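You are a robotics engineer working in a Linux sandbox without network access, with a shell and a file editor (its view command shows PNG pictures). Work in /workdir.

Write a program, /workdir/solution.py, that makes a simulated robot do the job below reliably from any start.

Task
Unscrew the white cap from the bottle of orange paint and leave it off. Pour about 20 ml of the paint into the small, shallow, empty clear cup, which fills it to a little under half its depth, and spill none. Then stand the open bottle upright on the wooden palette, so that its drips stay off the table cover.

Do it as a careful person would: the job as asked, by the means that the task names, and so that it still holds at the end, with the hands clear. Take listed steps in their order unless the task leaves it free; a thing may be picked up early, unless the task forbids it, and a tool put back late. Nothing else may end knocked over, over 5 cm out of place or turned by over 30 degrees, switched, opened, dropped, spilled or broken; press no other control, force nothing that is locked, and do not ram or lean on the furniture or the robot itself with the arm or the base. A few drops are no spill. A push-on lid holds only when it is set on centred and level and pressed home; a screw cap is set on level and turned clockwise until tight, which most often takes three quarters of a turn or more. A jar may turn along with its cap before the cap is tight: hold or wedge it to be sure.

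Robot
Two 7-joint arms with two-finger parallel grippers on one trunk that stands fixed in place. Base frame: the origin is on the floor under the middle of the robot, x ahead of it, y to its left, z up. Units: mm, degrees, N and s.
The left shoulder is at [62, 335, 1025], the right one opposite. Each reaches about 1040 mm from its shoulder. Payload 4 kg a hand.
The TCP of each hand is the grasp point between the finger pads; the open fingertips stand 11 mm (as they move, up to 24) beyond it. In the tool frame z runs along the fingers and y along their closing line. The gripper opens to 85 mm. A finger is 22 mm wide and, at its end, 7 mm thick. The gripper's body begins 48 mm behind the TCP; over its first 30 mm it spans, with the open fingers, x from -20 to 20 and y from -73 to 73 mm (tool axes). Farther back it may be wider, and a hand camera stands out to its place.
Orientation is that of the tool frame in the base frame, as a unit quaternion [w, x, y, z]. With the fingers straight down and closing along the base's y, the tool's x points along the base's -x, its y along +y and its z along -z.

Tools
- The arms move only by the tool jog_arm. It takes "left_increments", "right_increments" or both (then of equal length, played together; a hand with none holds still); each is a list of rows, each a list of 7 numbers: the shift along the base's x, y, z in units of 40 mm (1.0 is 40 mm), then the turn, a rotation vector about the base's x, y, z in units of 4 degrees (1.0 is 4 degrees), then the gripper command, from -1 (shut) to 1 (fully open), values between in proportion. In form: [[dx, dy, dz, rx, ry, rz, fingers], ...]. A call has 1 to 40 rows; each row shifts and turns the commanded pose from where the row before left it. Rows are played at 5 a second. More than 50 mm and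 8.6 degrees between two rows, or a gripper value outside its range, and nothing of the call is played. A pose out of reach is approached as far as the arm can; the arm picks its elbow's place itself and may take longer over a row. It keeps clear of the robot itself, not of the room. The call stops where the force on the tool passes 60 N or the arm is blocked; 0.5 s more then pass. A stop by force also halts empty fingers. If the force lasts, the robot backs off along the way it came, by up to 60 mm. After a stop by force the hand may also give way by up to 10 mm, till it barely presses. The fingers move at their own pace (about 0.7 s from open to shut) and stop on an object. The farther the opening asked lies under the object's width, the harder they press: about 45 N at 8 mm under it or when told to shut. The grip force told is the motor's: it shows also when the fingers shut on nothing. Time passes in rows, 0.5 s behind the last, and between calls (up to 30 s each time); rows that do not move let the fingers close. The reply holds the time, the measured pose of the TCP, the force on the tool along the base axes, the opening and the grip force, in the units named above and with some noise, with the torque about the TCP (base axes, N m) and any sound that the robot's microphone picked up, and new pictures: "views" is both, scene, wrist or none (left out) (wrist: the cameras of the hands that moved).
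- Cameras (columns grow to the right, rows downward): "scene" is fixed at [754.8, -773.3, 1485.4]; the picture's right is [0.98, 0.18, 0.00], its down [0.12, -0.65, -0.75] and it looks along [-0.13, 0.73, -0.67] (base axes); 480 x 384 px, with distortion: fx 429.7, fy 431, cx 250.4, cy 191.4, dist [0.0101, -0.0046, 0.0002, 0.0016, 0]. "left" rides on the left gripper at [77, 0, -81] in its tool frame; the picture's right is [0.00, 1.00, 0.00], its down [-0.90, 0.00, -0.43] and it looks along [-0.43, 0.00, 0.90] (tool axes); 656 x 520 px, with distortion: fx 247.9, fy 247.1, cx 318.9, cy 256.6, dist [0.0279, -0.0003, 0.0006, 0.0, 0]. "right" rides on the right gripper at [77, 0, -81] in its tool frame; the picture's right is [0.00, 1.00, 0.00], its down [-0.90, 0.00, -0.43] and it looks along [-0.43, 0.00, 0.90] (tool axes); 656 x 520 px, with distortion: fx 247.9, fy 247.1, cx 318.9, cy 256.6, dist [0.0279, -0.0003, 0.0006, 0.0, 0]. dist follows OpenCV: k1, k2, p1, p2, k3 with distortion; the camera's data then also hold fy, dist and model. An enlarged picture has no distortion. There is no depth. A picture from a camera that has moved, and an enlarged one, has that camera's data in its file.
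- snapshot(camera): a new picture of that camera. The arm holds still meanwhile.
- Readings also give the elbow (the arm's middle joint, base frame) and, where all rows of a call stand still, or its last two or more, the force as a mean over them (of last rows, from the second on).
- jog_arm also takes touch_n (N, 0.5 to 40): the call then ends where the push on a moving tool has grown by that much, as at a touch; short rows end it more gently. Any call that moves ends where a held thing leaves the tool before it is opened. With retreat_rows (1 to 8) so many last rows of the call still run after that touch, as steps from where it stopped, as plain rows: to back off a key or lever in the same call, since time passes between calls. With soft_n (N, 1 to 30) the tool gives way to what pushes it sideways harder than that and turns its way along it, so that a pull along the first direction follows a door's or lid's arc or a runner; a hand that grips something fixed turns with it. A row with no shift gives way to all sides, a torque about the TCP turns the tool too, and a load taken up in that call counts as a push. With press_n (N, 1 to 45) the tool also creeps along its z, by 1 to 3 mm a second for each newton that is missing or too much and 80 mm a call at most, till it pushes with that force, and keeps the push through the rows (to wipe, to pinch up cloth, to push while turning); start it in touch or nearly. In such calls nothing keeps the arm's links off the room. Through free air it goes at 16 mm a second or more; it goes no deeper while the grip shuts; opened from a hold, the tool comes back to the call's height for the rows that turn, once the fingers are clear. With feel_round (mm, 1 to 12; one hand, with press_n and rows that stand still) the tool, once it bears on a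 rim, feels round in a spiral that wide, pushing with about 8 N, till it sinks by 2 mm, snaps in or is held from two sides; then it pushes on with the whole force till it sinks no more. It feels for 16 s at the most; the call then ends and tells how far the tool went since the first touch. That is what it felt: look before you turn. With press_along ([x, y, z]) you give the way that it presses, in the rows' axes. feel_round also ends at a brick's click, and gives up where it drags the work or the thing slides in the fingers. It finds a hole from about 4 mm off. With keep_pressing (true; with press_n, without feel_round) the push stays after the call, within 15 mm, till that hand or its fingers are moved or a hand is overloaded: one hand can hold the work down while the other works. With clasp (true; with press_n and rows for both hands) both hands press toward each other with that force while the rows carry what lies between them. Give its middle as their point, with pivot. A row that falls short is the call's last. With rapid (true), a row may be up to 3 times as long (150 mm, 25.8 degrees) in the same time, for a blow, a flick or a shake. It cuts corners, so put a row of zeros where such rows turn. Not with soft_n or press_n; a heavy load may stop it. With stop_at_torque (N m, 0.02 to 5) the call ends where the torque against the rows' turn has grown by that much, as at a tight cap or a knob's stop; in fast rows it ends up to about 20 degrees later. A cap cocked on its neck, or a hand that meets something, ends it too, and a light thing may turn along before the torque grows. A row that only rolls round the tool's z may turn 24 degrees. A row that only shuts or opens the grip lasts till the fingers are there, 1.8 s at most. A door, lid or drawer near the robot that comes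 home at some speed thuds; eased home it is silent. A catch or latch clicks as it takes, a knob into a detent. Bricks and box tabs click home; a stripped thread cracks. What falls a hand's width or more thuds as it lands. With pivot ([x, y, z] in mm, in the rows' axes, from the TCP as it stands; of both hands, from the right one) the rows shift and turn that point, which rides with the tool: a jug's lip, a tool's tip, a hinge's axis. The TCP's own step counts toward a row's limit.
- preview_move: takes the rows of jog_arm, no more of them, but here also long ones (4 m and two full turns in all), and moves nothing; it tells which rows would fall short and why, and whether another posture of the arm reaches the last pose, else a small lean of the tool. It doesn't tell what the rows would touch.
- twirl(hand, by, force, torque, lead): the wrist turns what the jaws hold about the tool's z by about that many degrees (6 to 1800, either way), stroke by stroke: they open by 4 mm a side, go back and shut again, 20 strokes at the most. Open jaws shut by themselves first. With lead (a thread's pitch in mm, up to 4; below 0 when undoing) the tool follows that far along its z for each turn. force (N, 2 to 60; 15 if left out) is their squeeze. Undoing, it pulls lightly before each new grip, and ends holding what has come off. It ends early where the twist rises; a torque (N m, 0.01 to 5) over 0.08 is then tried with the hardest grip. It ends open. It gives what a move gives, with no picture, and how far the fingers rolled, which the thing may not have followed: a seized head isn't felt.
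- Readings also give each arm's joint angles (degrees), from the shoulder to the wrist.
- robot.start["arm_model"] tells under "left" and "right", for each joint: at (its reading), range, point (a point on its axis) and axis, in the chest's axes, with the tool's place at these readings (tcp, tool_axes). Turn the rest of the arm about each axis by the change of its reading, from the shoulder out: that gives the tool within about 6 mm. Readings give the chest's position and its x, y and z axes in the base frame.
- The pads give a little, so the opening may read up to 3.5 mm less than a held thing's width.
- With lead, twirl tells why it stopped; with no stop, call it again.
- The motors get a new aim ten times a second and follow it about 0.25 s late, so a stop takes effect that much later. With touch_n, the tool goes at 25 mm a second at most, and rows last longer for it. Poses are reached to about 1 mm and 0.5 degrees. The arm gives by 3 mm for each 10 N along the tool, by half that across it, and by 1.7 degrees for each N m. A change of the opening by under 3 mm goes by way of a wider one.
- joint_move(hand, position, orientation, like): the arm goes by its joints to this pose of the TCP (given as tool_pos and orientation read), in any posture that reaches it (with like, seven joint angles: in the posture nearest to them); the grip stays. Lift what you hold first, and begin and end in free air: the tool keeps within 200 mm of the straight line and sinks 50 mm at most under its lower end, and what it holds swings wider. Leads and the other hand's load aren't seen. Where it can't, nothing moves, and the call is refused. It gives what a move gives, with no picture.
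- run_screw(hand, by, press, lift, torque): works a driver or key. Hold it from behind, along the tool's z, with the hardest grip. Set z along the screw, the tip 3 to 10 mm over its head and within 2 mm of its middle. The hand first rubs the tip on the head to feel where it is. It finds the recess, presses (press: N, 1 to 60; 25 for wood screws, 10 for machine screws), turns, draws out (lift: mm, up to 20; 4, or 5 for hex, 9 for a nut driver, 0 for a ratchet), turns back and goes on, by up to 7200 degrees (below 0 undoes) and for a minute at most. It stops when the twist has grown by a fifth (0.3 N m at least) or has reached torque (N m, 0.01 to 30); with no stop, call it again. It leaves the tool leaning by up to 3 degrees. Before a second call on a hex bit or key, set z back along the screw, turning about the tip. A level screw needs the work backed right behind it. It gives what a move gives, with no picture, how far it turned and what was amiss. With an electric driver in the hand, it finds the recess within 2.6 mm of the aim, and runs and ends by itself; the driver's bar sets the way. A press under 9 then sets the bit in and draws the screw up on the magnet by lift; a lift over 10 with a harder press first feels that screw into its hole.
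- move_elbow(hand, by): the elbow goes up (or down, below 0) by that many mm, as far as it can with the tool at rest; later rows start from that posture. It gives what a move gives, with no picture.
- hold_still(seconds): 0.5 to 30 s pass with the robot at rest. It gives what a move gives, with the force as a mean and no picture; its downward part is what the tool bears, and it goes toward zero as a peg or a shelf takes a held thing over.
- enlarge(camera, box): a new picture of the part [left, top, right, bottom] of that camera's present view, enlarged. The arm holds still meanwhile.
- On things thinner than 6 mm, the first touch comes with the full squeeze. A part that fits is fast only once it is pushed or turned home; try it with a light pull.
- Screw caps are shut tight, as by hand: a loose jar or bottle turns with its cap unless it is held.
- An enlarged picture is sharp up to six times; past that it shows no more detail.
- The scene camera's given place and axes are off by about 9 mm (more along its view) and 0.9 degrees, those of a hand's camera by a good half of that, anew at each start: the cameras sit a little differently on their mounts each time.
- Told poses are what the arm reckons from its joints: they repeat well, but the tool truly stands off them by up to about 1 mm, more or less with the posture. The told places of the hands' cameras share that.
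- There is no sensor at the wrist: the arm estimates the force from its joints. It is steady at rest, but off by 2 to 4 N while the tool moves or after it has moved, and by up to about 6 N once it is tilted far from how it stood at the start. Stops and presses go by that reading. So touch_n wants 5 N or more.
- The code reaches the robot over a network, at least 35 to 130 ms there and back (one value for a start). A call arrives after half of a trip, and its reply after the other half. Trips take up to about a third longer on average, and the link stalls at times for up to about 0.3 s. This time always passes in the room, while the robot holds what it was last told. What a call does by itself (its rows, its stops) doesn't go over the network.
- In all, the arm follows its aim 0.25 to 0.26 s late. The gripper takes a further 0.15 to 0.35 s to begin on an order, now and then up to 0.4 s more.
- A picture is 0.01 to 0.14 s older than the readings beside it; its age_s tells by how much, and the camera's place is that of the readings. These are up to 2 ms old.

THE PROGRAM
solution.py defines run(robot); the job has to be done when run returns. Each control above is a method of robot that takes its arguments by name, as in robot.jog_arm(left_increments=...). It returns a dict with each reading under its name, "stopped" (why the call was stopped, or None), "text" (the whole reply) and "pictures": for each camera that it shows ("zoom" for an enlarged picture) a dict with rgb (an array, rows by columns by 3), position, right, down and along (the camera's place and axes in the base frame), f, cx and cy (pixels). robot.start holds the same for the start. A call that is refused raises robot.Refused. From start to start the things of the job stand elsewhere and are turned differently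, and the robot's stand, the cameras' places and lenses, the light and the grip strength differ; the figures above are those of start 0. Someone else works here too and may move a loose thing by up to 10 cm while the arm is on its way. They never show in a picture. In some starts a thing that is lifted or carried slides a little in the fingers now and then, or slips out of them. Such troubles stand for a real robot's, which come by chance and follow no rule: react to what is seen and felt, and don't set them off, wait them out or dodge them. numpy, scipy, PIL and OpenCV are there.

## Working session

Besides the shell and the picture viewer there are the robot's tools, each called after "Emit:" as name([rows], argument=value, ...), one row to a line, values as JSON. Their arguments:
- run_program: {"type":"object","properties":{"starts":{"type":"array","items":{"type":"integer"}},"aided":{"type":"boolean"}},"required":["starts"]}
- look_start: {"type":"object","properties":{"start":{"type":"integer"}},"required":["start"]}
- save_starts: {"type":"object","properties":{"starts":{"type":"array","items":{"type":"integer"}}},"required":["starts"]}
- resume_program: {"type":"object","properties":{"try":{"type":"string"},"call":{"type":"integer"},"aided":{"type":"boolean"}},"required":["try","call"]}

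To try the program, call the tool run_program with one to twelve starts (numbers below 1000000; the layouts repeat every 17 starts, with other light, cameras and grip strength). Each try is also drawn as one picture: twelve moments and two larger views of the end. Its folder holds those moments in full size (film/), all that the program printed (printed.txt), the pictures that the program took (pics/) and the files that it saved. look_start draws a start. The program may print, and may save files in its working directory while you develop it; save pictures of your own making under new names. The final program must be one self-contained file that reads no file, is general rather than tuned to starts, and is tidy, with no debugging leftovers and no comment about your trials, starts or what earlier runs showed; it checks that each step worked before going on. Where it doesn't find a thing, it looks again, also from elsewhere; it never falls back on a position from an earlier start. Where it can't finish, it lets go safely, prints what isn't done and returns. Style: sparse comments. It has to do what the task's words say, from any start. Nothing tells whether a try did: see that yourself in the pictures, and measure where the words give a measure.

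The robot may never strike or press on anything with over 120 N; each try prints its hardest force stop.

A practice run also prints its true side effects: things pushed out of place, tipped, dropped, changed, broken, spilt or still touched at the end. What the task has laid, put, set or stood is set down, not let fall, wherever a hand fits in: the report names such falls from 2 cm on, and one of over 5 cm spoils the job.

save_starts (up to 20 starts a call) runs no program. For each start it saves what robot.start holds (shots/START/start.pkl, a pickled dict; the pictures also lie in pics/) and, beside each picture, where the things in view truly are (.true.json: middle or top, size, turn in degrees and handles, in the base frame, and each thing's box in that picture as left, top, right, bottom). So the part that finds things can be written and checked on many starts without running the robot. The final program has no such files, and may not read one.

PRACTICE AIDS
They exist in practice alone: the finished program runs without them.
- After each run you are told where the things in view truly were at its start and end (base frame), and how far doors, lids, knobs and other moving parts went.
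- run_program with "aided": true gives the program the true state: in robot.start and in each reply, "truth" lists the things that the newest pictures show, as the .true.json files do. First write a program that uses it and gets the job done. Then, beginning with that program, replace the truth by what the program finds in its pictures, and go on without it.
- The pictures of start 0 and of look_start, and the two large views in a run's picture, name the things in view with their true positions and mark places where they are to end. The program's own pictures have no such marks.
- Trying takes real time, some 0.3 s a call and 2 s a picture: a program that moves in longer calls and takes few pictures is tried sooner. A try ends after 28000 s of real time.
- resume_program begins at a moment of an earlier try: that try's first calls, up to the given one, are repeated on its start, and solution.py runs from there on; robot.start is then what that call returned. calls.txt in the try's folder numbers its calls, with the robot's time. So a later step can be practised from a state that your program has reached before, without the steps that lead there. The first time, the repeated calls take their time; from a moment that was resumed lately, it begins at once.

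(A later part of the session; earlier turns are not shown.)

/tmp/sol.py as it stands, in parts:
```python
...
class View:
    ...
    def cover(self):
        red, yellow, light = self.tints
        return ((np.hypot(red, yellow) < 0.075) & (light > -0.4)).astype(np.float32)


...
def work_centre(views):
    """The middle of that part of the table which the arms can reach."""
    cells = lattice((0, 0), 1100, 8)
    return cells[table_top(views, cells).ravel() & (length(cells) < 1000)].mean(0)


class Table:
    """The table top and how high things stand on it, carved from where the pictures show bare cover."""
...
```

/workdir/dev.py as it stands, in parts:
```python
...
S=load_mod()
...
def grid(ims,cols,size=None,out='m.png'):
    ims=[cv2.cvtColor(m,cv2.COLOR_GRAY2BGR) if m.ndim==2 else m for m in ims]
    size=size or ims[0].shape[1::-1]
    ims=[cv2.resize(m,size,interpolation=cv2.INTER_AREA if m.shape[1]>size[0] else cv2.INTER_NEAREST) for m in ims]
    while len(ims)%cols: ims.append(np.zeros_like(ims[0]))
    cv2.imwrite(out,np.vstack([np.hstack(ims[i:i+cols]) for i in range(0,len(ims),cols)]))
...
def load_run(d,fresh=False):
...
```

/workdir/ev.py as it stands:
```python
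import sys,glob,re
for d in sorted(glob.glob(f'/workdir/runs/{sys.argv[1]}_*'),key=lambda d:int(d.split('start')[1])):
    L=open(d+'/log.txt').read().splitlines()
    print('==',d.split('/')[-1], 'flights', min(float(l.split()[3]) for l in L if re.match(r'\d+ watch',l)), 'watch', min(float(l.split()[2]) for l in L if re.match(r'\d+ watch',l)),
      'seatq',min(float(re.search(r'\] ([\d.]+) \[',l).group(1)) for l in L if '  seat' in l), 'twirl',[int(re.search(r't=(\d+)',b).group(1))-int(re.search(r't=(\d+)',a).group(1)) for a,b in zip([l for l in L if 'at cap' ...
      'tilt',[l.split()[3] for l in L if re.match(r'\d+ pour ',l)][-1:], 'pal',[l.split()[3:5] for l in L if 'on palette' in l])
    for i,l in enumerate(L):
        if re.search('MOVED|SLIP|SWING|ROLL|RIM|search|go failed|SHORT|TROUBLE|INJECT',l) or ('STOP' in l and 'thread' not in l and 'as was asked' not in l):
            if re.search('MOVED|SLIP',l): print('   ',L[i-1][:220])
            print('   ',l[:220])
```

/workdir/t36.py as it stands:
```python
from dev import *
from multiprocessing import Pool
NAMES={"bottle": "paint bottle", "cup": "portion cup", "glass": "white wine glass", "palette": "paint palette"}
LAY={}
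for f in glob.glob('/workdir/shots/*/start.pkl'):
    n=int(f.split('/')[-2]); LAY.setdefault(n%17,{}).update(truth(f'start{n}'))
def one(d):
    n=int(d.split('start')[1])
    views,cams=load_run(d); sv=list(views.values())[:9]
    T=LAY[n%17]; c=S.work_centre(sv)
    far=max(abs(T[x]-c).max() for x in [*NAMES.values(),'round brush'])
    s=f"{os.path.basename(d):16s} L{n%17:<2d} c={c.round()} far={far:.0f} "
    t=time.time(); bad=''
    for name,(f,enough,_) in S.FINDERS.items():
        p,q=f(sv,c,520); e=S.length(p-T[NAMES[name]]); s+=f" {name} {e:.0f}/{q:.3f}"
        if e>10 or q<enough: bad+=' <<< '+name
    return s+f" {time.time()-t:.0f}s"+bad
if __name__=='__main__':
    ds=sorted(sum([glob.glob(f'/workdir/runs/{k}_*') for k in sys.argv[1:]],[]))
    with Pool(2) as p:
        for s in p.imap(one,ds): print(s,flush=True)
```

Emit:
run_program(starts=[3009,4006,4031,4040,4057,4002,4041,4046,4026,4014,4008,4050])

```text
start 3009: the program ran to its end; ended at 233 s after 211 calls; force stops 0; side effects: none; picture: runs/027_start3009/film.png
truly, at the start (base frame, mm): paint bottle middle [880.0, -79.0, 829.0], turned -34.0 degrees; portion cup middle [791.0, -3.0, 775.0], turned -156.0 degrees; paint palette middle [754.0, -315.0, 762.0], turned -47.0 degrees; white wine glass middle [592.0, 178.0, 835.0], turned 135.0 degrees; round brush middle [466.0, 291.0, 828.0], turned -45.0 degrees; small rinse cup middle [489.0, 268.0, 790.0], turned 135.0 degrees; cup lid middle [682.0, 203.0, 789.0], turned 58.0 degrees; easel arm middle [849.0, 260.0, 1079.0], turned to 63.0 degrees (shut 26.0, open 100.0); cup of black paint middle [682.0, 203.0, 774.0], turned 58.0 degrees; cup lid middle [723.0, 149.0, 784.0], turned 22.0 degrees
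truly, at the end (base frame, mm): paint bottle middle [753.0, -309.0, 833.0], turned -64.0 degrees; portion cup middle [791.0, -3.0, 775.0], turned -156.0 degrees; paint palette middle [754.0, -315.0, 762.0], turned -47.0 degrees; white wine glass middle [592.0, 178.0, 835.0], turned 135.0 degrees; small rinse cup middle [489.0, 268.0, 790.0], turned 135.0 degrees; bottle cap middle [407.0, 160.0, 769.0], turned 109.0 degrees; cup lid middle [723.0, 149.0, 784.0], turned 22.0 degrees; cup lid middle [934.0, -207.0, 791.0], turned 20.0 degrees; cup of black paint middle [682.0, 203.0, 774.0], turned 58.0 degrees; small cup of black paint middle [723.0, 149.0, 771.0], turned 22.0 degrees; cup of mauve paint middle [934.0, -207.0, 775.0], turned 20.0 degrees; table easel middle [920.0, 159.0, 960.0], turned -44.0 degrees; sunset painting middle [937.0, 145.0, 1030.0], turned -44.0 degrees; cup lid middle [855.0, 78.0, 761.0], turned 136.0 degrees; cup lid middle [906.0, 15.0, 761.0], turned 177.0 degrees; cup lid middle [962.0, -33.0, 761.0], turned -119.0 degrees
truly, parts that move: easel arm turns from 26 (shut) to 100 (open) degrees: 63 at the start, 63 to 63 on the way, 63 at the end
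Done: the cap is off, the cup holds about 20.4 ml and the bottle stands on the palette.

start 4006: the program ran to its end; ended at 176 s after 136 calls; force stops 0; side effects: bottle orange/cap tipped; bottle orange/cap is still touched; picture: runs/027_start4006/film.png
truly, at the start (base frame, mm): paint bottle middle [648.0, -546.0, 829.0], turned -84.0 degrees; portion cup middle [547.0, -419.0, 775.0], turned -166.0 degrees; paint palette middle [422.0, -689.0, 762.0], turned -90.0 degrees; round brush middle [635.0, -124.0, 828.0], turned -90.0 degrees; small rinse cup middle [635.0, -156.0, 790.0], turned 90.0 degrees; bottle cap middle [648.0, -546.0, 892.0], turned -84.0 degrees; white wine glass middle [644.0, -292.0, 835.0], turned 90.0 degrees; cup lid middle [840.0, -156.0, 791.0], turned -126.0 degrees; cup of lime paint middle [840.0, -156.0, 775.0], turned -126.0 degrees; cup lid middle [726.0, -339.0, 789.0], turned 13.0 degrees
truly, at the end (base frame, mm): paint bottle middle [424.0, -685.0, 833.0], turned -74.0 degrees; portion cup middle [547.0, -419.0, 775.0], turned -166.0 degrees; paint palette middle [422.0, -689.0, 762.0], turned -90.0 degrees; bottle cap middle [428.0, -265.0, 1046.0], turned 171.0 degrees; white wine glass middle [644.0, -292.0, 835.0], turned 90.0 degrees; cup lid middle [615.0, -806.0, 791.0], turned -25.0 degrees; round brush middle [635.0, -124.0, 828.0], turned -90.0 degrees; cup of mauve paint middle [615.0, -806.0, 775.0], turned -25.0 degrees; small rinse cup middle [635.0, -156.0, 790.0], turned 90.0 degrees; cup lid middle [726.0, -339.0, 789.0], turned 13.0 degrees; cup of black paint middle [726.0, -339.0, 774.0], turned 13.0 degrees; cup lid middle [717.0, -405.0, 784.0], turned -23.0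 degrees; small cup of black paint middle [717.0, -405.0, 771.0], turned -23.0 degrees
truly, parts that move: easel arm turns from 26 (shut) to 100 (open) degrees: 63 at the start, 63 to 63 on the way, 63 at the end
Trouble: there is no bare spot for the cap
Not done: pouring 20 ml.

start 4031: the program ran to its end; ended at 246 s after 196 calls; force stops 0; side effects: none; picture: runs/027_start4031/film.png
truly, at the start (base frame, mm): paint bottle middle [689.0, -62.0, 829.0], turned 130.0 degrees; portion cup middle [565.0, 138.0, 775.0], turned 127.0 degrees; paint palette middle [806.0, -255.0, 762.0], turned 135.0 degrees; round brush middle [501.0, 326.0, 828.0], turned -45.0 degrees; white wine glass middle [627.0, 213.0, 835.0], turned 135.0 degrees; small rinse cup middle [524.0, 303.0, 790.0], turned 135.0 degrees; bottle cap middle [689.0, -62.0, 892.0], turned 130.0 degrees; cup lid middle [717.0, 238.0, 789.0], turned 58.0 degrees; cup of black paint middle [717.0, 238.0, 774.0], turned 58.0 degrees; cup lid middle [758.0, 184.0, 784.0], turned 22.0 degrees
truly, at the end (base frame, mm): paint bottle middle [806.0, -257.0, 833.0], turned 90.0 degrees; portion cup middle [565.0, 138.0, 775.0], turned 127.0 degrees; paint palette middle [806.0, -255.0, 762.0], turned 135.0 degrees; white wine glass middle [627.0, 213.0, 835.0], turned 135.0 degrees; bottle cap middle [448.0, 197.0, 769.0], turned 60.0 degrees; cup lid middle [969.0, -171.0, 791.0], turned 20.0 degrees; cup of mauve paint middle [969.0, -171.0, 775.0], turned 20.0 degrees; round brush middle [501.0, 326.0, 828.0], turned -45.0 degrees; small rinse cup middle [524.0, 303.0, 790.0], turned 135.0 degrees; cup lid middle [717.0, 238.0, 789.0], turned 58.0 degrees; cup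 lid middle [758.0, 184.0, 784.0], turned 22.0 degrees; cup of black paint middle [717.0, 238.0, 774.0], turned 58.0 degrees; small cup of black paint middle [758.0, 184.0, 771.0], turned 22.0 degrees; cup lid middle [997.0, 3.0, 761.0], turned -119.0 degrees; cup lid middle [941.0, 51.0, 761.0], turned 177.0 degrees
truly, parts that move: easel arm turns from 26 (shut) to 100 (open) degrees: 63 at the start, 63 to 63 on the way, 63 at the end
Done: the cap is off, the cup holds about 19.5 ml and the bottle stands on the palette.

start 4040: the program ran to its end; ended at 260 s after 246 calls; force stops 0; side effects: none; picture: runs/027_start4040/film.png
truly, at the start (base frame, mm): paint bottle middle [648.0, -546.0, 829.0], turned -84.0 degrees; portion cup middle [547.0, -419.0, 775.0], turned -166.0 degrees; paint palette middle [422.0, -689.0, 762.0], turned -90.0 degrees; bottle cap middle [648.0, -546.0, 892.0], turned -84.0 degrees; round brush middle [635.0, -124.0, 828.0], turned -90.0 degrees; white wine glass middle [644.0, -293.0, 835.0], turned 90.0 degrees; small rinse cup middle [635.0, -156.0, 790.0], turned 90.0 degrees; cup lid middle [716.0, -406.0, 784.0], turned -23.0 degrees; small cup of black paint middle [716.0, -406.0, 771.0], turned -23.0 degrees; cup lid middle [726.0, -339.0, 789.0], turned 13.0 degrees; cup of black paint middle [726.0, -339.0, 774.0], turned 13.0 degrees; table easel middle [863.0, -538.0, 960.0], turned -89.0 degrees; sunset painting middle [865.0, -560.0, 1030.0], turned -89.0 degrees; cup lid middle [760.0, -550.0, 761.0], turned 91.0 degrees; cup lid middle [751.0, -629.0, 761.0], turned 132.0 degrees; cup lid middle [614.0, -807.0, 791.0], turned -25.0 degrees
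truly, at the end (base frame, mm): paint bottle middle [445.0, -706.0, 833.0], turned -114.0 degrees; portion cup middle [547.0, -419.0, 775.0], turned -166.0 degrees; paint palette middle [422.0, -689.0, 762.0], turned -90.0 degrees; white wine glass middle [644.0, -293.0, 835.0], turned 90.0 degrees; round brush middle [635.0, -124.0, 828.0], turned -90.0 degrees; small rinse cup middle [635.0, -156.0, 790.0], turned 90.0 degrees; bottle cap middle [548.0, -113.0, 769.0], turned -146.0 degrees; cup lid middle [614.0, -807.0, 791.0], turned -25.0 degrees; cup of mauve paint middle [614.0, -807.0, 775.0], turned -25.0 degrees; cup lid middle [726.0, -339.0, 789.0], turned 13.0 degrees; cup of black paint middle [726.0, -339.0, 774.0], turned 13.0 degrees; cup lid middle [716.0, -406.0, 784.0], turned -23.0 degrees; small cup of black paint middle [716.0, -406.0, 771.0], turned -23.0 degrees; easel arm middle [885.0, -416.0, 1079.0], turned to 63.0 degrees (shut 26.0, open 100.0); cup lid middle [840.0, -157.0, 791.0], turned -126.0 degrees; cup lid middle [751.0, -629.0, 761.0], turned 132.0 degrees
truly, parts that move: easel arm turns from 26 (shut) to 100 (open) degrees: 63 at the start, 63 to 63 on the way, 63 at the end
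Done: the cap is off, the cup holds about 18.5 ml and the bottle stands on the palette.

start 4057: the program ran to its end; ended at 256 s after 236 calls; force stops 0; side effects: none; picture: runs/027_start4057/film.png
truly, at the start (base frame, mm): paint bottle middle [648.0, -546.0, 829.0], turned -84.0 degrees; portion cup middle [547.0, -419.0, 775.0], turned -166.0 degrees; paint palette middle [422.0, -689.0, 762.0], turned -90.0 degrees; bottle cap middle [648.0, -546.0, 892.0], turned -84.0 degrees; white wine glass middle [644.0, -292.0, 835.0], turned 90.0 degrees; round brush middle [635.0, -124.0, 828.0], turned -90.0 degrees; cup lid middle [717.0, -405.0, 784.0], turned -23.0 degrees; small rinse cup middle [635.0, -156.0, 790.0], turned 90.0 degrees
truly, at the end (base frame, mm): paint bottle middle [425.0, -684.0, 833.0], turned -75.0 degrees; portion cup middle [547.0, -419.0, 775.0], turned -166.0 degrees; paint palette middle [422.0, -689.0, 762.0], turned -90.0 degrees; white wine glass middle [644.0, -292.0, 835.0], turned 90.0 degrees; round brush middle [635.0, -124.0, 828.0], turned -90.0 degrees; small rinse cup middle [635.0, -156.0, 790.0], turned 90.0 degrees; bottle cap middle [530.0, -120.0, 769.0], turned -148.0 degrees; cup lid middle [615.0, -806.0, 791.0], turned -25.0 degrees; cup of mauve paint middle [615.0, -806.0, 775.0], turned -25.0 degrees; cup lid middle [726.0, -339.0, 789.0], turned 13.0 degrees; cup of black paint middle [726.0, -339.0, 774.0], turned 13.0 degrees; cup lid middle [717.0, -405.0, 784.0], turned -23.0 degrees; small cup of black paint middle [717.0, -405.0, 771.0], turned -23.0 degrees; easel arm middle [885.0, -416.0, 1079.0], turned to 63.0 degrees (shut 26.0, open 100.0); cup lid middle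 [840.0, -156.0, 791.0], turned -126.0 degrees; cup of lime paint middle [840.0, -156.0, 775.0], turned -126.0 degrees
truly, parts that move: easel arm turns from 26 (shut) to 100 (open) degrees: 63 at the start, 63 to 63 on the way, 63 at the end
Done: the cap is off, the cup holds about 20.1 ml and the bottle stands on the palette.

start 4002: the program ran to its end; ended at 241 s after 226 calls; force stops 0; side effects: none; picture: runs/027_start4002/film.png
truly, at the start (base frame, mm): paint bottle middle [480.0, -342.0, 829.0], turned 108.0 degrees; portion cup middle [666.0, -540.0, 775.0], turned -30.0 degrees; paint palette middle [440.0, -750.0, 762.0], turned 90.0 degrees; bottle cap middle [480.0, -342.0, 892.0], turned 108.0 degrees; round brush middle [635.0, -124.0, 828.0], turned -90.0 degrees; white wine glass middle [644.0, -292.0, 835.0], turned 90.0 degrees; small rinse cup middle [635.0, -156.0, 790.0], turned 90.0 degrees; cup lid middle [717.0, -405.0, 784.0], turned -23.0 degrees; cup lid middle [615.0, -806.0, 791.0], turned -25.0 degrees; small cup of black paint middle [717.0, -405.0, 771.0], turned -23.0 degrees; sunset painting middle [865.0, -560.0, 1030.0], turned -89.0 degrees; cup of mauve paint middle [615.0, -806.0, 775.0], turned -25.0 degrees; table easel middle [864.0, -538.0, 960.0], turned -89.0 degrees
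truly, at the end (base frame, mm): paint bottle middle [440.0, -753.0, 833.0], turned 77.0 degrees; portion cup middle [666.0, -540.0, 775.0], turned -30.0 degrees; paint palette middle [440.0, -750.0, 762.0], turned 90.0 degrees; white wine glass middle [644.0, -292.0, 835.0], turned 90.0 degrees; cup lid middle [615.0, -806.0, 791.0], turned -25.0 degrees; cup of mauve paint middle [615.0, -806.0, 775.0], turned -25.0 degrees; round brush middle [635.0, -124.0, 828.0], turned -90.0 degrees; cup lid middle [726.0, -339.0, 789.0], turned 13.0 degrees; small rinse cup middle [635.0, -156.0, 790.0], turned 90.0 degrees; cup lid middle [717.0, -405.0, 784.0], turned -23.0 degrees; cup of black paint middle [726.0, -339.0, 774.0], turned 13.0 degrees; small cup of black paint middle [717.0, -405.0, 771.0], turned -23.0 degrees; bottle cap middle [572.0, -98.0, 769.0], turned 17.0 degrees; easel arm middle [885.0, -416.0, 1079.0], turned to 63.0 degrees (shut 26.0, open 100.0); table easel middle [864.0, -538.0, 960.0], turned -89.0 degrees; sunset painting middle [865.0, -560.0, 1030.0], turned -89.0 degrees
truly, parts that move: easel arm turns from 26 (shut) to 100 (open) degrees: 63 at the start, 63 to 63 on the way, 63 at the end
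Done: the cap is off, the cup holds about 20.3 ml and the bottle stands on the palette.

start 4041: the program ran to its end; ended at 257 s after 247 calls; force stops 0; side effects: none; picture: runs/027_start4041/film.png
truly, at the start (base frame, mm): paint bottle middle [682.0, -449.0, 829.0], turned -6.0 degrees; portion cup middle [533.0, -378.0, 775.0], turned 48.0 degrees; paint palette middle [440.0, -700.0, 762.0], turned 90.0 degrees; round brush middle [635.0, -74.0, 828.0], turned -90.0 degrees; bottle cap middle [682.0, -449.0, 892.0], turned -6.0 degrees; small rinse cup middle [635.0, -106.0, 790.0], turned 90.0 degrees; white wine glass middle [644.0, -243.0, 835.0], turned 90.0 degrees
truly, at the end (base frame, mm): paint bottle middle [438.0, -702.0, 833.0], turned -26.0 degrees; portion cup middle [533.0, -378.0, 775.0], turned 47.0 degrees; paint palette middle [440.0, -700.0, 762.0], turned 90.0 degrees; white wine glass middle [644.0, -243.0, 835.0], turned 90.0 degrees; cup lid middle [614.0, -757.0, 791.0], turned -25.0 degrees; cup of mauve paint middle [614.0, -757.0, 775.0], turned -25.0 degrees; round brush middle [635.0, -74.0, 828.0], turned -90.0 degrees; small rinse cup middle [635.0, -106.0, 790.0], turned 90.0 degrees; cup lid middle [726.0, -289.0, 789.0], turned 13.0 degrees; bottle cap middle [535.0, -87.0, 769.0], turned -98.0 degrees; cup lid middle [716.0, -356.0, 784.0], turned -23.0 degrees; cup of black paint middle [726.0, -289.0, 774.0], turned 13.0 degrees; small cup of black paint middle [716.0, -356.0, 771.0], turned -23.0 degrees; table easel middle [863.0, -488.0, 960.0], turned -89.0 degrees; sunset painting middle [865.0, -510.0, 1030.0], turned -89.0 degrees; cup lid middle [760.0, -500.0, 761.0],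 turned 91.0 degrees
truly, parts that move: easel arm turns from 26 (shut) to 100 (open) degrees: 63 at the start, 63 to 63 on the way, 63 at the end
Done: the cap is off, the cup holds about 19.3 ml and the bottle stands on the palette.

start 4046: the program ran to its end; ended at 246 s after 212 calls; force stops 0; side effects: none; picture: runs/027_start4046/film.png
truly, at the start (base frame, mm): paint bottle middle [880.0, -79.0, 829.0], turned -34.0 degrees; portion cup middle [791.0, -3.0, 775.0], turned -156.0 degrees; paint palette middle [754.0, -315.0, 762.0], turned -47.0 degrees; white wine glass middle [592.0, 178.0, 835.0], turned 135.0 degrees; round brush middle [466.0, 291.0, 828.0], turned -45.0 degrees; small rinse cup middle [489.0, 268.0, 790.0], turned 135.0 degrees; cup lid middle [682.0, 203.0, 789.0], turned 58.0 degrees; cup of black paint middle [682.0, 203.0, 774.0], turned 58.0 degrees; cup lid middle [723.0, 149.0, 784.0], turned 22.0 degrees; small cup of black paint middle [723.0, 149.0, 771.0], turned 22.0 degrees; cup lid middle [634.0, 412.0, 791.0], turned -81.0 degrees; easel arm middle [849.0, 260.0, 1079.0], turned to 63.0 degrees (shut 26.0, open 100.0); cup of lime paint middle [634.0, 412.0, 775.0], turned -81.0 degrees
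truly, at the end (base frame, mm): paint bottle middle [754.0, -311.0, 833.0], turned -65.0 degrees; portion cup middle [791.0, -3.0, 775.0], turned -156.0 degrees; paint palette middle [754.0, -315.0, 762.0], turned -47.0 degrees; white wine glass middle [592.0, 178.0, 835.0], turned 135.0 degrees; bottle cap middle [402.0, 161.0, 769.0], turned 104.0 degrees; cup lid middle [723.0, 149.0, 784.0], turned 22.0 degrees; cup lid middle [934.0, -207.0, 791.0], turned 20.0 degrees; cup of mauve paint middle [934.0, -207.0, 775.0], turned 20.0 degrees; small cup of black paint middle [723.0, 149.0, 771.0], turned 22.0 degrees; easel arm middle [849.0, 260.0, 1079.0], turned to 63.0 degrees (shut 26.0, open 100.0); table easel middle [920.0, 159.0, 960.0], turned -44.0 degrees; sunset painting middle [937.0, 145.0, 1030.0], turned -44.0 degrees; cup lid middle [855.0, 78.0, 761.0], turned 136.0 degrees; cup lid middle [906.0, 15.0, 761.0], turned 177.0 degrees; cup lid middle [962.0, -33.0, 761.0], turned -119.0 degrees
truly, parts that move: easel arm turns from 26 (shut) to 100 (open) degrees: 63 at the start, 63 to 63 on the way, 63 at the end
Done: the cap is off, the cup holds about 21.2 ml and the bottle stands on the palette.

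start 4026: the program ran to its end; ended at 253 s after 208 calls; force stops 0; side effects: none; picture: runs/027_start4026/film.png
truly, at the start (base frame, mm): paint bottle middle [800.0, -54.0, 829.0], turned 20.0 degrees; portion cup middle [503.0, 40.0, 775.0], turned 32.0 degrees; paint palette middle [600.0, -189.0, 762.0], turned -37.0 degrees; white wine glass middle [556.0, 213.0, 835.0], turned 135.0 degrees; round brush middle [431.0, 326.0, 828.0], turned -45.0 degrees; small rinse cup middle [453.0, 303.0, 790.0], turned 135.0 degrees
truly, at the end (base frame, mm): 
truly, parts that move: easel arm turns from 26 (shut) to 100 (open) degrees: 63 at the start, 63 to 63 on the way, 63 at the end
Done: the cap is off, the cup holds about 21.1 ml and the bottle stands on the palette.

start 4014: the program ran to its end; ended at 270 s after 243 calls; force stops 0; side effects: none; picture: runs/027_start4014/film.png
truly, at the start (base frame, mm): paint bottle middle [689.0, -62.0, 829.0], turned 130.0 degrees; portion cup middle [565.0, 138.0, 775.0], turned 127.0 degrees; paint palette middle [806.0, -255.0, 762.0], turned 135.0 degrees; white wine glass middle [627.0, 213.0, 835.0], turned 135.0 degrees; bottle cap middle [689.0, -62.0, 892.0], turned 130.0 degrees; round brush middle [501.0, 326.0, 828.0], turned -45.0 degrees; small rinse cup middle [524.0, 303.0, 790.0], turned 135.0 degrees; cup lid middle [717.0, 238.0, 789.0], turned 58.0 degrees; cup of black paint middle [717.0, 238.0, 774.0], turned 58.0 degrees; cup lid middle [758.0, 184.0, 784.0], turned 22.0 degrees; small cup of black paint middle [758.0, 184.0, 771.0], turned 22.0 degrees
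truly, at the end (base frame, mm): paint bottle middle [806.0, -258.0, 833.0], turned 135.0 degrees; portion cup middle [565.0, 138.0, 775.0], turned 127.0 degrees; paint palette middle [806.0, -255.0, 762.0], turned 135.0 degrees; white wine glass middle [627.0, 213.0, 835.0], turned 135.0 degrees; cup lid middle [969.0, -171.0, 791.0], turned 20.0 degrees; bottle cap middle [678.0, 103.0, 769.0], turned -69.0 degrees; cup of mauve paint middle [969.0, -171.0, 775.0], turned 20.0 degrees; small rinse cup middle [524.0, 303.0, 790.0], turned 135.0 degrees; cup lid middle [717.0, 238.0, 789.0], turned 58.0 degrees; cup lid middle [758.0, 184.0, 784.0], turned 22.0 degrees; cup of black paint middle [717.0, 238.0, 774.0], turned 58.0 degrees; small cup of black paint middle [758.0, 184.0, 771.0], turned 22.0 degrees; cup lid middle [997.0, 3.0, 761.0], turned -119.0 degrees; cup lid middle [941.0, 51.0, 761.0], turned 177.0 degrees
Done: the cap is off, the cup holds about 20.5 ml and the bottle stands on the palette.

start 4008: the program ran to its end; ended at 258 s after 226 calls; force stops 0; side effects: none; picture: runs/027_start4008/film.png
truly, at the start (base frame, mm): paint bottle middle [757.0, 2.0, 829.0], turned -6.0 degrees; portion cup middle [602.0, 43.0, 775.0], turned 158.0 degrees; paint palette middle [818.0, -332.0, 762.0], turned 142.0 degrees; round brush middle [537.0, 291.0, 828.0], turned -45.0 degrees; white wine glass middle [662.0, 178.0, 835.0], turned 135.0 degrees; small rinse cup middle [559.0, 268.0, 790.0], turned 135.0 degrees; bottle cap middle [757.0, 2.0, 892.0], turned -6.0 degrees; cup lid middle [753.0, 203.0, 789.0], turned 58.0 degrees; cup of black paint middle [753.0, 203.0, 774.0], turned 58.0 degrees
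truly, at the end (base frame, mm): paint bottle middle [817.0, -334.0, 833.0], turned -43.0 degrees; portion cup middle [602.0, 43.0, 775.0], turned 158.0 degrees; paint palette middle [818.0, -332.0, 762.0], turned 142.0 degrees; white wine glass middle [662.0, 178.0, 835.0], turned 135.0 degrees; bottle cap middle [473.0, 132.0, 769.0], turned -65.0 degrees; cup lid middle [753.0, 203.0, 789.0], turned 58.0 degrees; round brush middle [537.0, 291.0, 828.0], turned -45.0 degrees; small rinse cup middle [559.0, 268.0, 790.0], turned 135.0 degrees; cup lid middle [1005.0, -207.0, 791.0], turned 20.0 degrees; cup of black paint middle [753.0, 203.0, 774.0], turned 58.0 degrees; small cup of black paint middle [793.0, 149.0, 771.0], turned 22.0 degrees; cup of mauve paint middle [1005.0, -207.0, 775.0], turned 20.0 degrees; table easel middle [991.0, 159.0, 960.0], turned -44.0 degrees; sunset painting middle [1007.0, 145.0, 1030.0], turned -44.0 degrees; cup lid middle [926.0, 78.0, 761.0], turned 136.0 degrees
truly, parts that move: easel arm turns from 26 (shut) to 100 (open) degrees: 63 at the start, 63 to 63 on the way, 63 at the end; easel arm turns from 26 (shut) to 100 (open) degrees: 63 at the start, 63 to 63 on the way, 63 at the end; easel arm turns from 26 (shut) to 100 (open) degrees: 63 at the start, 63 to 63 on the way, 63 at the end
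Done: the cap is off, the cup holds about 19.9 ml and the bottle stands on the palette.

start 4050: the program ran to its end; ended at 250 s after 219 calls; force stops 0; side effects: none; picture: runs/027_start4050/film.png
truly, at the start (base frame, mm): paint bottle middle [588.0, 94.0, 829.0], turned -62.0 degrees; portion cup middle [467.0, 191.0, 775.0], turned -85.0 degrees; paint palette middle [806.0, -255.0, 762.0], turned 135.0 degrees; round brush middle [501.0, 326.0, 828.0], turned -45.0 degrees; small rinse cup middle [524.0, 303.0, 790.0], turned 135.0 degrees; bottle cap middle [588.0, 94.0, 892.0], turned -62.0 degrees; white wine glass middle [627.0, 213.0, 835.0], turned 135.0 degrees; cup lid middle [669.0, 448.0, 791.0], turned -81.0 degrees; cup lid middle [717.0, 238.0, 789.0], turned 58.0 degrees; cup of lime paint middle [669.0, 448.0, 775.0], turned -81.0 degrees; cup of black paint middle [717.0, 238.0, 774.0], turned 58.0 degrees; cup lid middle [758.0, 184.0, 784.0], turned 22.0 degrees; small cup of black paint middle [758.0, 184.0, 771.0], turned 22.0 degrees
truly, at the end (base frame, mm): 
truly, parts that move: easel arm turns from 26 (shut) to 100 (open) degrees: 63 at the start, 63 to 63 on the way, 63 at the end
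Done: the cap is off, the cup holds about 19.9 ml and the bottle stands on the palette.
```

```bash
cd /workdir; python3 ev.py 027 | cut -c1-200; grep -E "found|fingers" runs/027_start4006/log.txt; cat > t40.py <<'EOF'
from t36 import *
d='/workdir/runs/'+sys.argv[1]
views,cams=load_run(d); sv=list(views.values())[:9]
print({n:c.white for n,c in cams.items()})
ims=[]
for v in sv:
    im=v.rgb[...,::-1].copy(); e=cv2.morphologyEx(v.cover.astype(np.uint8),cv2.MORPH_GRADIENT,np.ones((2,2)))>0
    im[v.cover>0]=im[v.cover>0]*[0.7,1,0.7]; ims.append(im)
c=S.work_centre(sv); t=S.Table(sv,c,{}); print(c)
h=np.minimum(t.heights,200); im=np.dstack([(t.inset>0)*90,h*1.25,np.isinf(t.heights)*255]).astype(np.uint8)
ims.append(im)
grid(ims,4,(440,350))
EOF
python3 t40.py 027_start4006
```

```text
== 027_start3009 flights 40.0 watch 46.83 seatq 0.44 twirl [12] tilt ['81.80'] pal [['99.19', '0.00'], ['137.45', '0.00']]
== 027_start4002 flights 40.0 watch 47.08 seatq 0.46 twirl [28] tilt ['81.60'] pal [['107.02', '0.00'], ['111.76', '0.00']]
== 027_start4006 flights 40.0 watch 48.33 seatq 0.31 twirl [28] tilt [] pal [['66.64', '0.00'], ['62.32', '0.00']]
    83 TROUBLE 248, in put_cap_down
== 027_start4008 flights 40.0 watch 48.33 seatq 0.4 twirl [29] tilt ['81.40'] pal [['88.03', '0.00'], ['122.27', '0.00']]
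    178   seat [-12.1, -0.6, 15.6, 0.3] 0.50 [r t=225 p=[ 672. -109.  860.] j=[ 16.  66. -11. 121.  -6. -92.   9.] F=[-2.  1. -1.] op=60.0 ez=1198]
    178 SLIP
== 027_start4014 flights 40.0 watch 48.33 seatq 0.44 twirl [13] tilt ['81.80'] pal [['40.69', '0.00'], ['69.26', '0.00']]
    35   seat [-0.3, -0.1, 16.1, -1.6] 0.44 [r t=75 p=[686. -61. 851.] j=[ 46.  67.   2. 100. -57. -75.   9.] F=[-0. -0.  1.] op=60.5 ez=1188]
    35 SLIP
    97   seat [-4.3, 0.2, 8.5, -3.6] 0.64 [r t=164 p=[566.  80. 852.] j=[ 68.  69.   4.  96. -73. -78.  62.] F=[-1.  1. -2.] op=60.0 ez=1176]
    98 SLIP
== 027_start4026 flights 40.0 watch 46.83 seatq 0.39 twirl [29] tilt ['82.20'] pal [['68.37', '0.00'], ['75.70', '0.00']]
    41   seat [-4.0, -0.1, 16.8, -0.1] 0.39 [r t=75 p=[726. -24. 852.] j=[ 15.  66.  -1. 104.  23. -75.  -3.] F=[0. 3. 3.] op=60.4 ez=1195]
    41 SLIP
== 027_start4031 flights 40.0 watch 47.08 seatq 0.51 twirl [29] tilt ['81.40'] pal [['101.95', '0.00'], ['148.76', '0.00']]
== 027_start4040 flights 40.0 watch 48.33 seatq 0.31 twirl [28] tilt ['81.00'] pal [['63.45', '0.00'], ['82.89', '0.00']]
== 027_start4041 flights 40.0 watch 49.58 seatq 0.4 twirl [29] tilt ['81.80'] pal [['84.97', '0.00'], ['98.20', '0.00']]
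== 027_start4046 flights 40.0 watch 46.83 seatq 0.46 twirl [12] tilt ['81.80'] pal [['124.07', '0.00'], ['168.06', '0.00']]
== 027_start4050 flights 40.0 watch 44.51 seatq 0.35 twirl [12] tilt ['81.80'] pal [['49.13', '0.00'], ['87.26', '0.00']]
    38   seat [0.6, -0.6, 16.8, 1.0] 0.35 [r t=77 p=[586.  65. 852.] j=[ 52.  66.   2. 116. -30. -85.  -3.] F=[-1.  0.  7.] op=61.2 ez=1197]
    38 SLIP
== 027_start4057 flights 40.0 watch 48.33 seatq 0.27 twirl [28] tilt ['82.00'] pal [['112.76', '0.00'], ['131.27', '0.00']]
7 fingers [-5.2, -4.8, 3.6] 0.31
14 fingers [0.1, -0.6, -2.8] 0.28
15 found bottle [649.0, -545.8] 0.45
15 found cup [547.6, -418.5] 0.12
15 found glass [644.8, -292.6] 0.20
15 found palette [425.0, -684.0] 0.99
{'scene': array([162., 155., 159.]), 'left': array([144., 157., 170.]), 'right': array([169., 161., 168.])}
[ 608.  -403.7]
```

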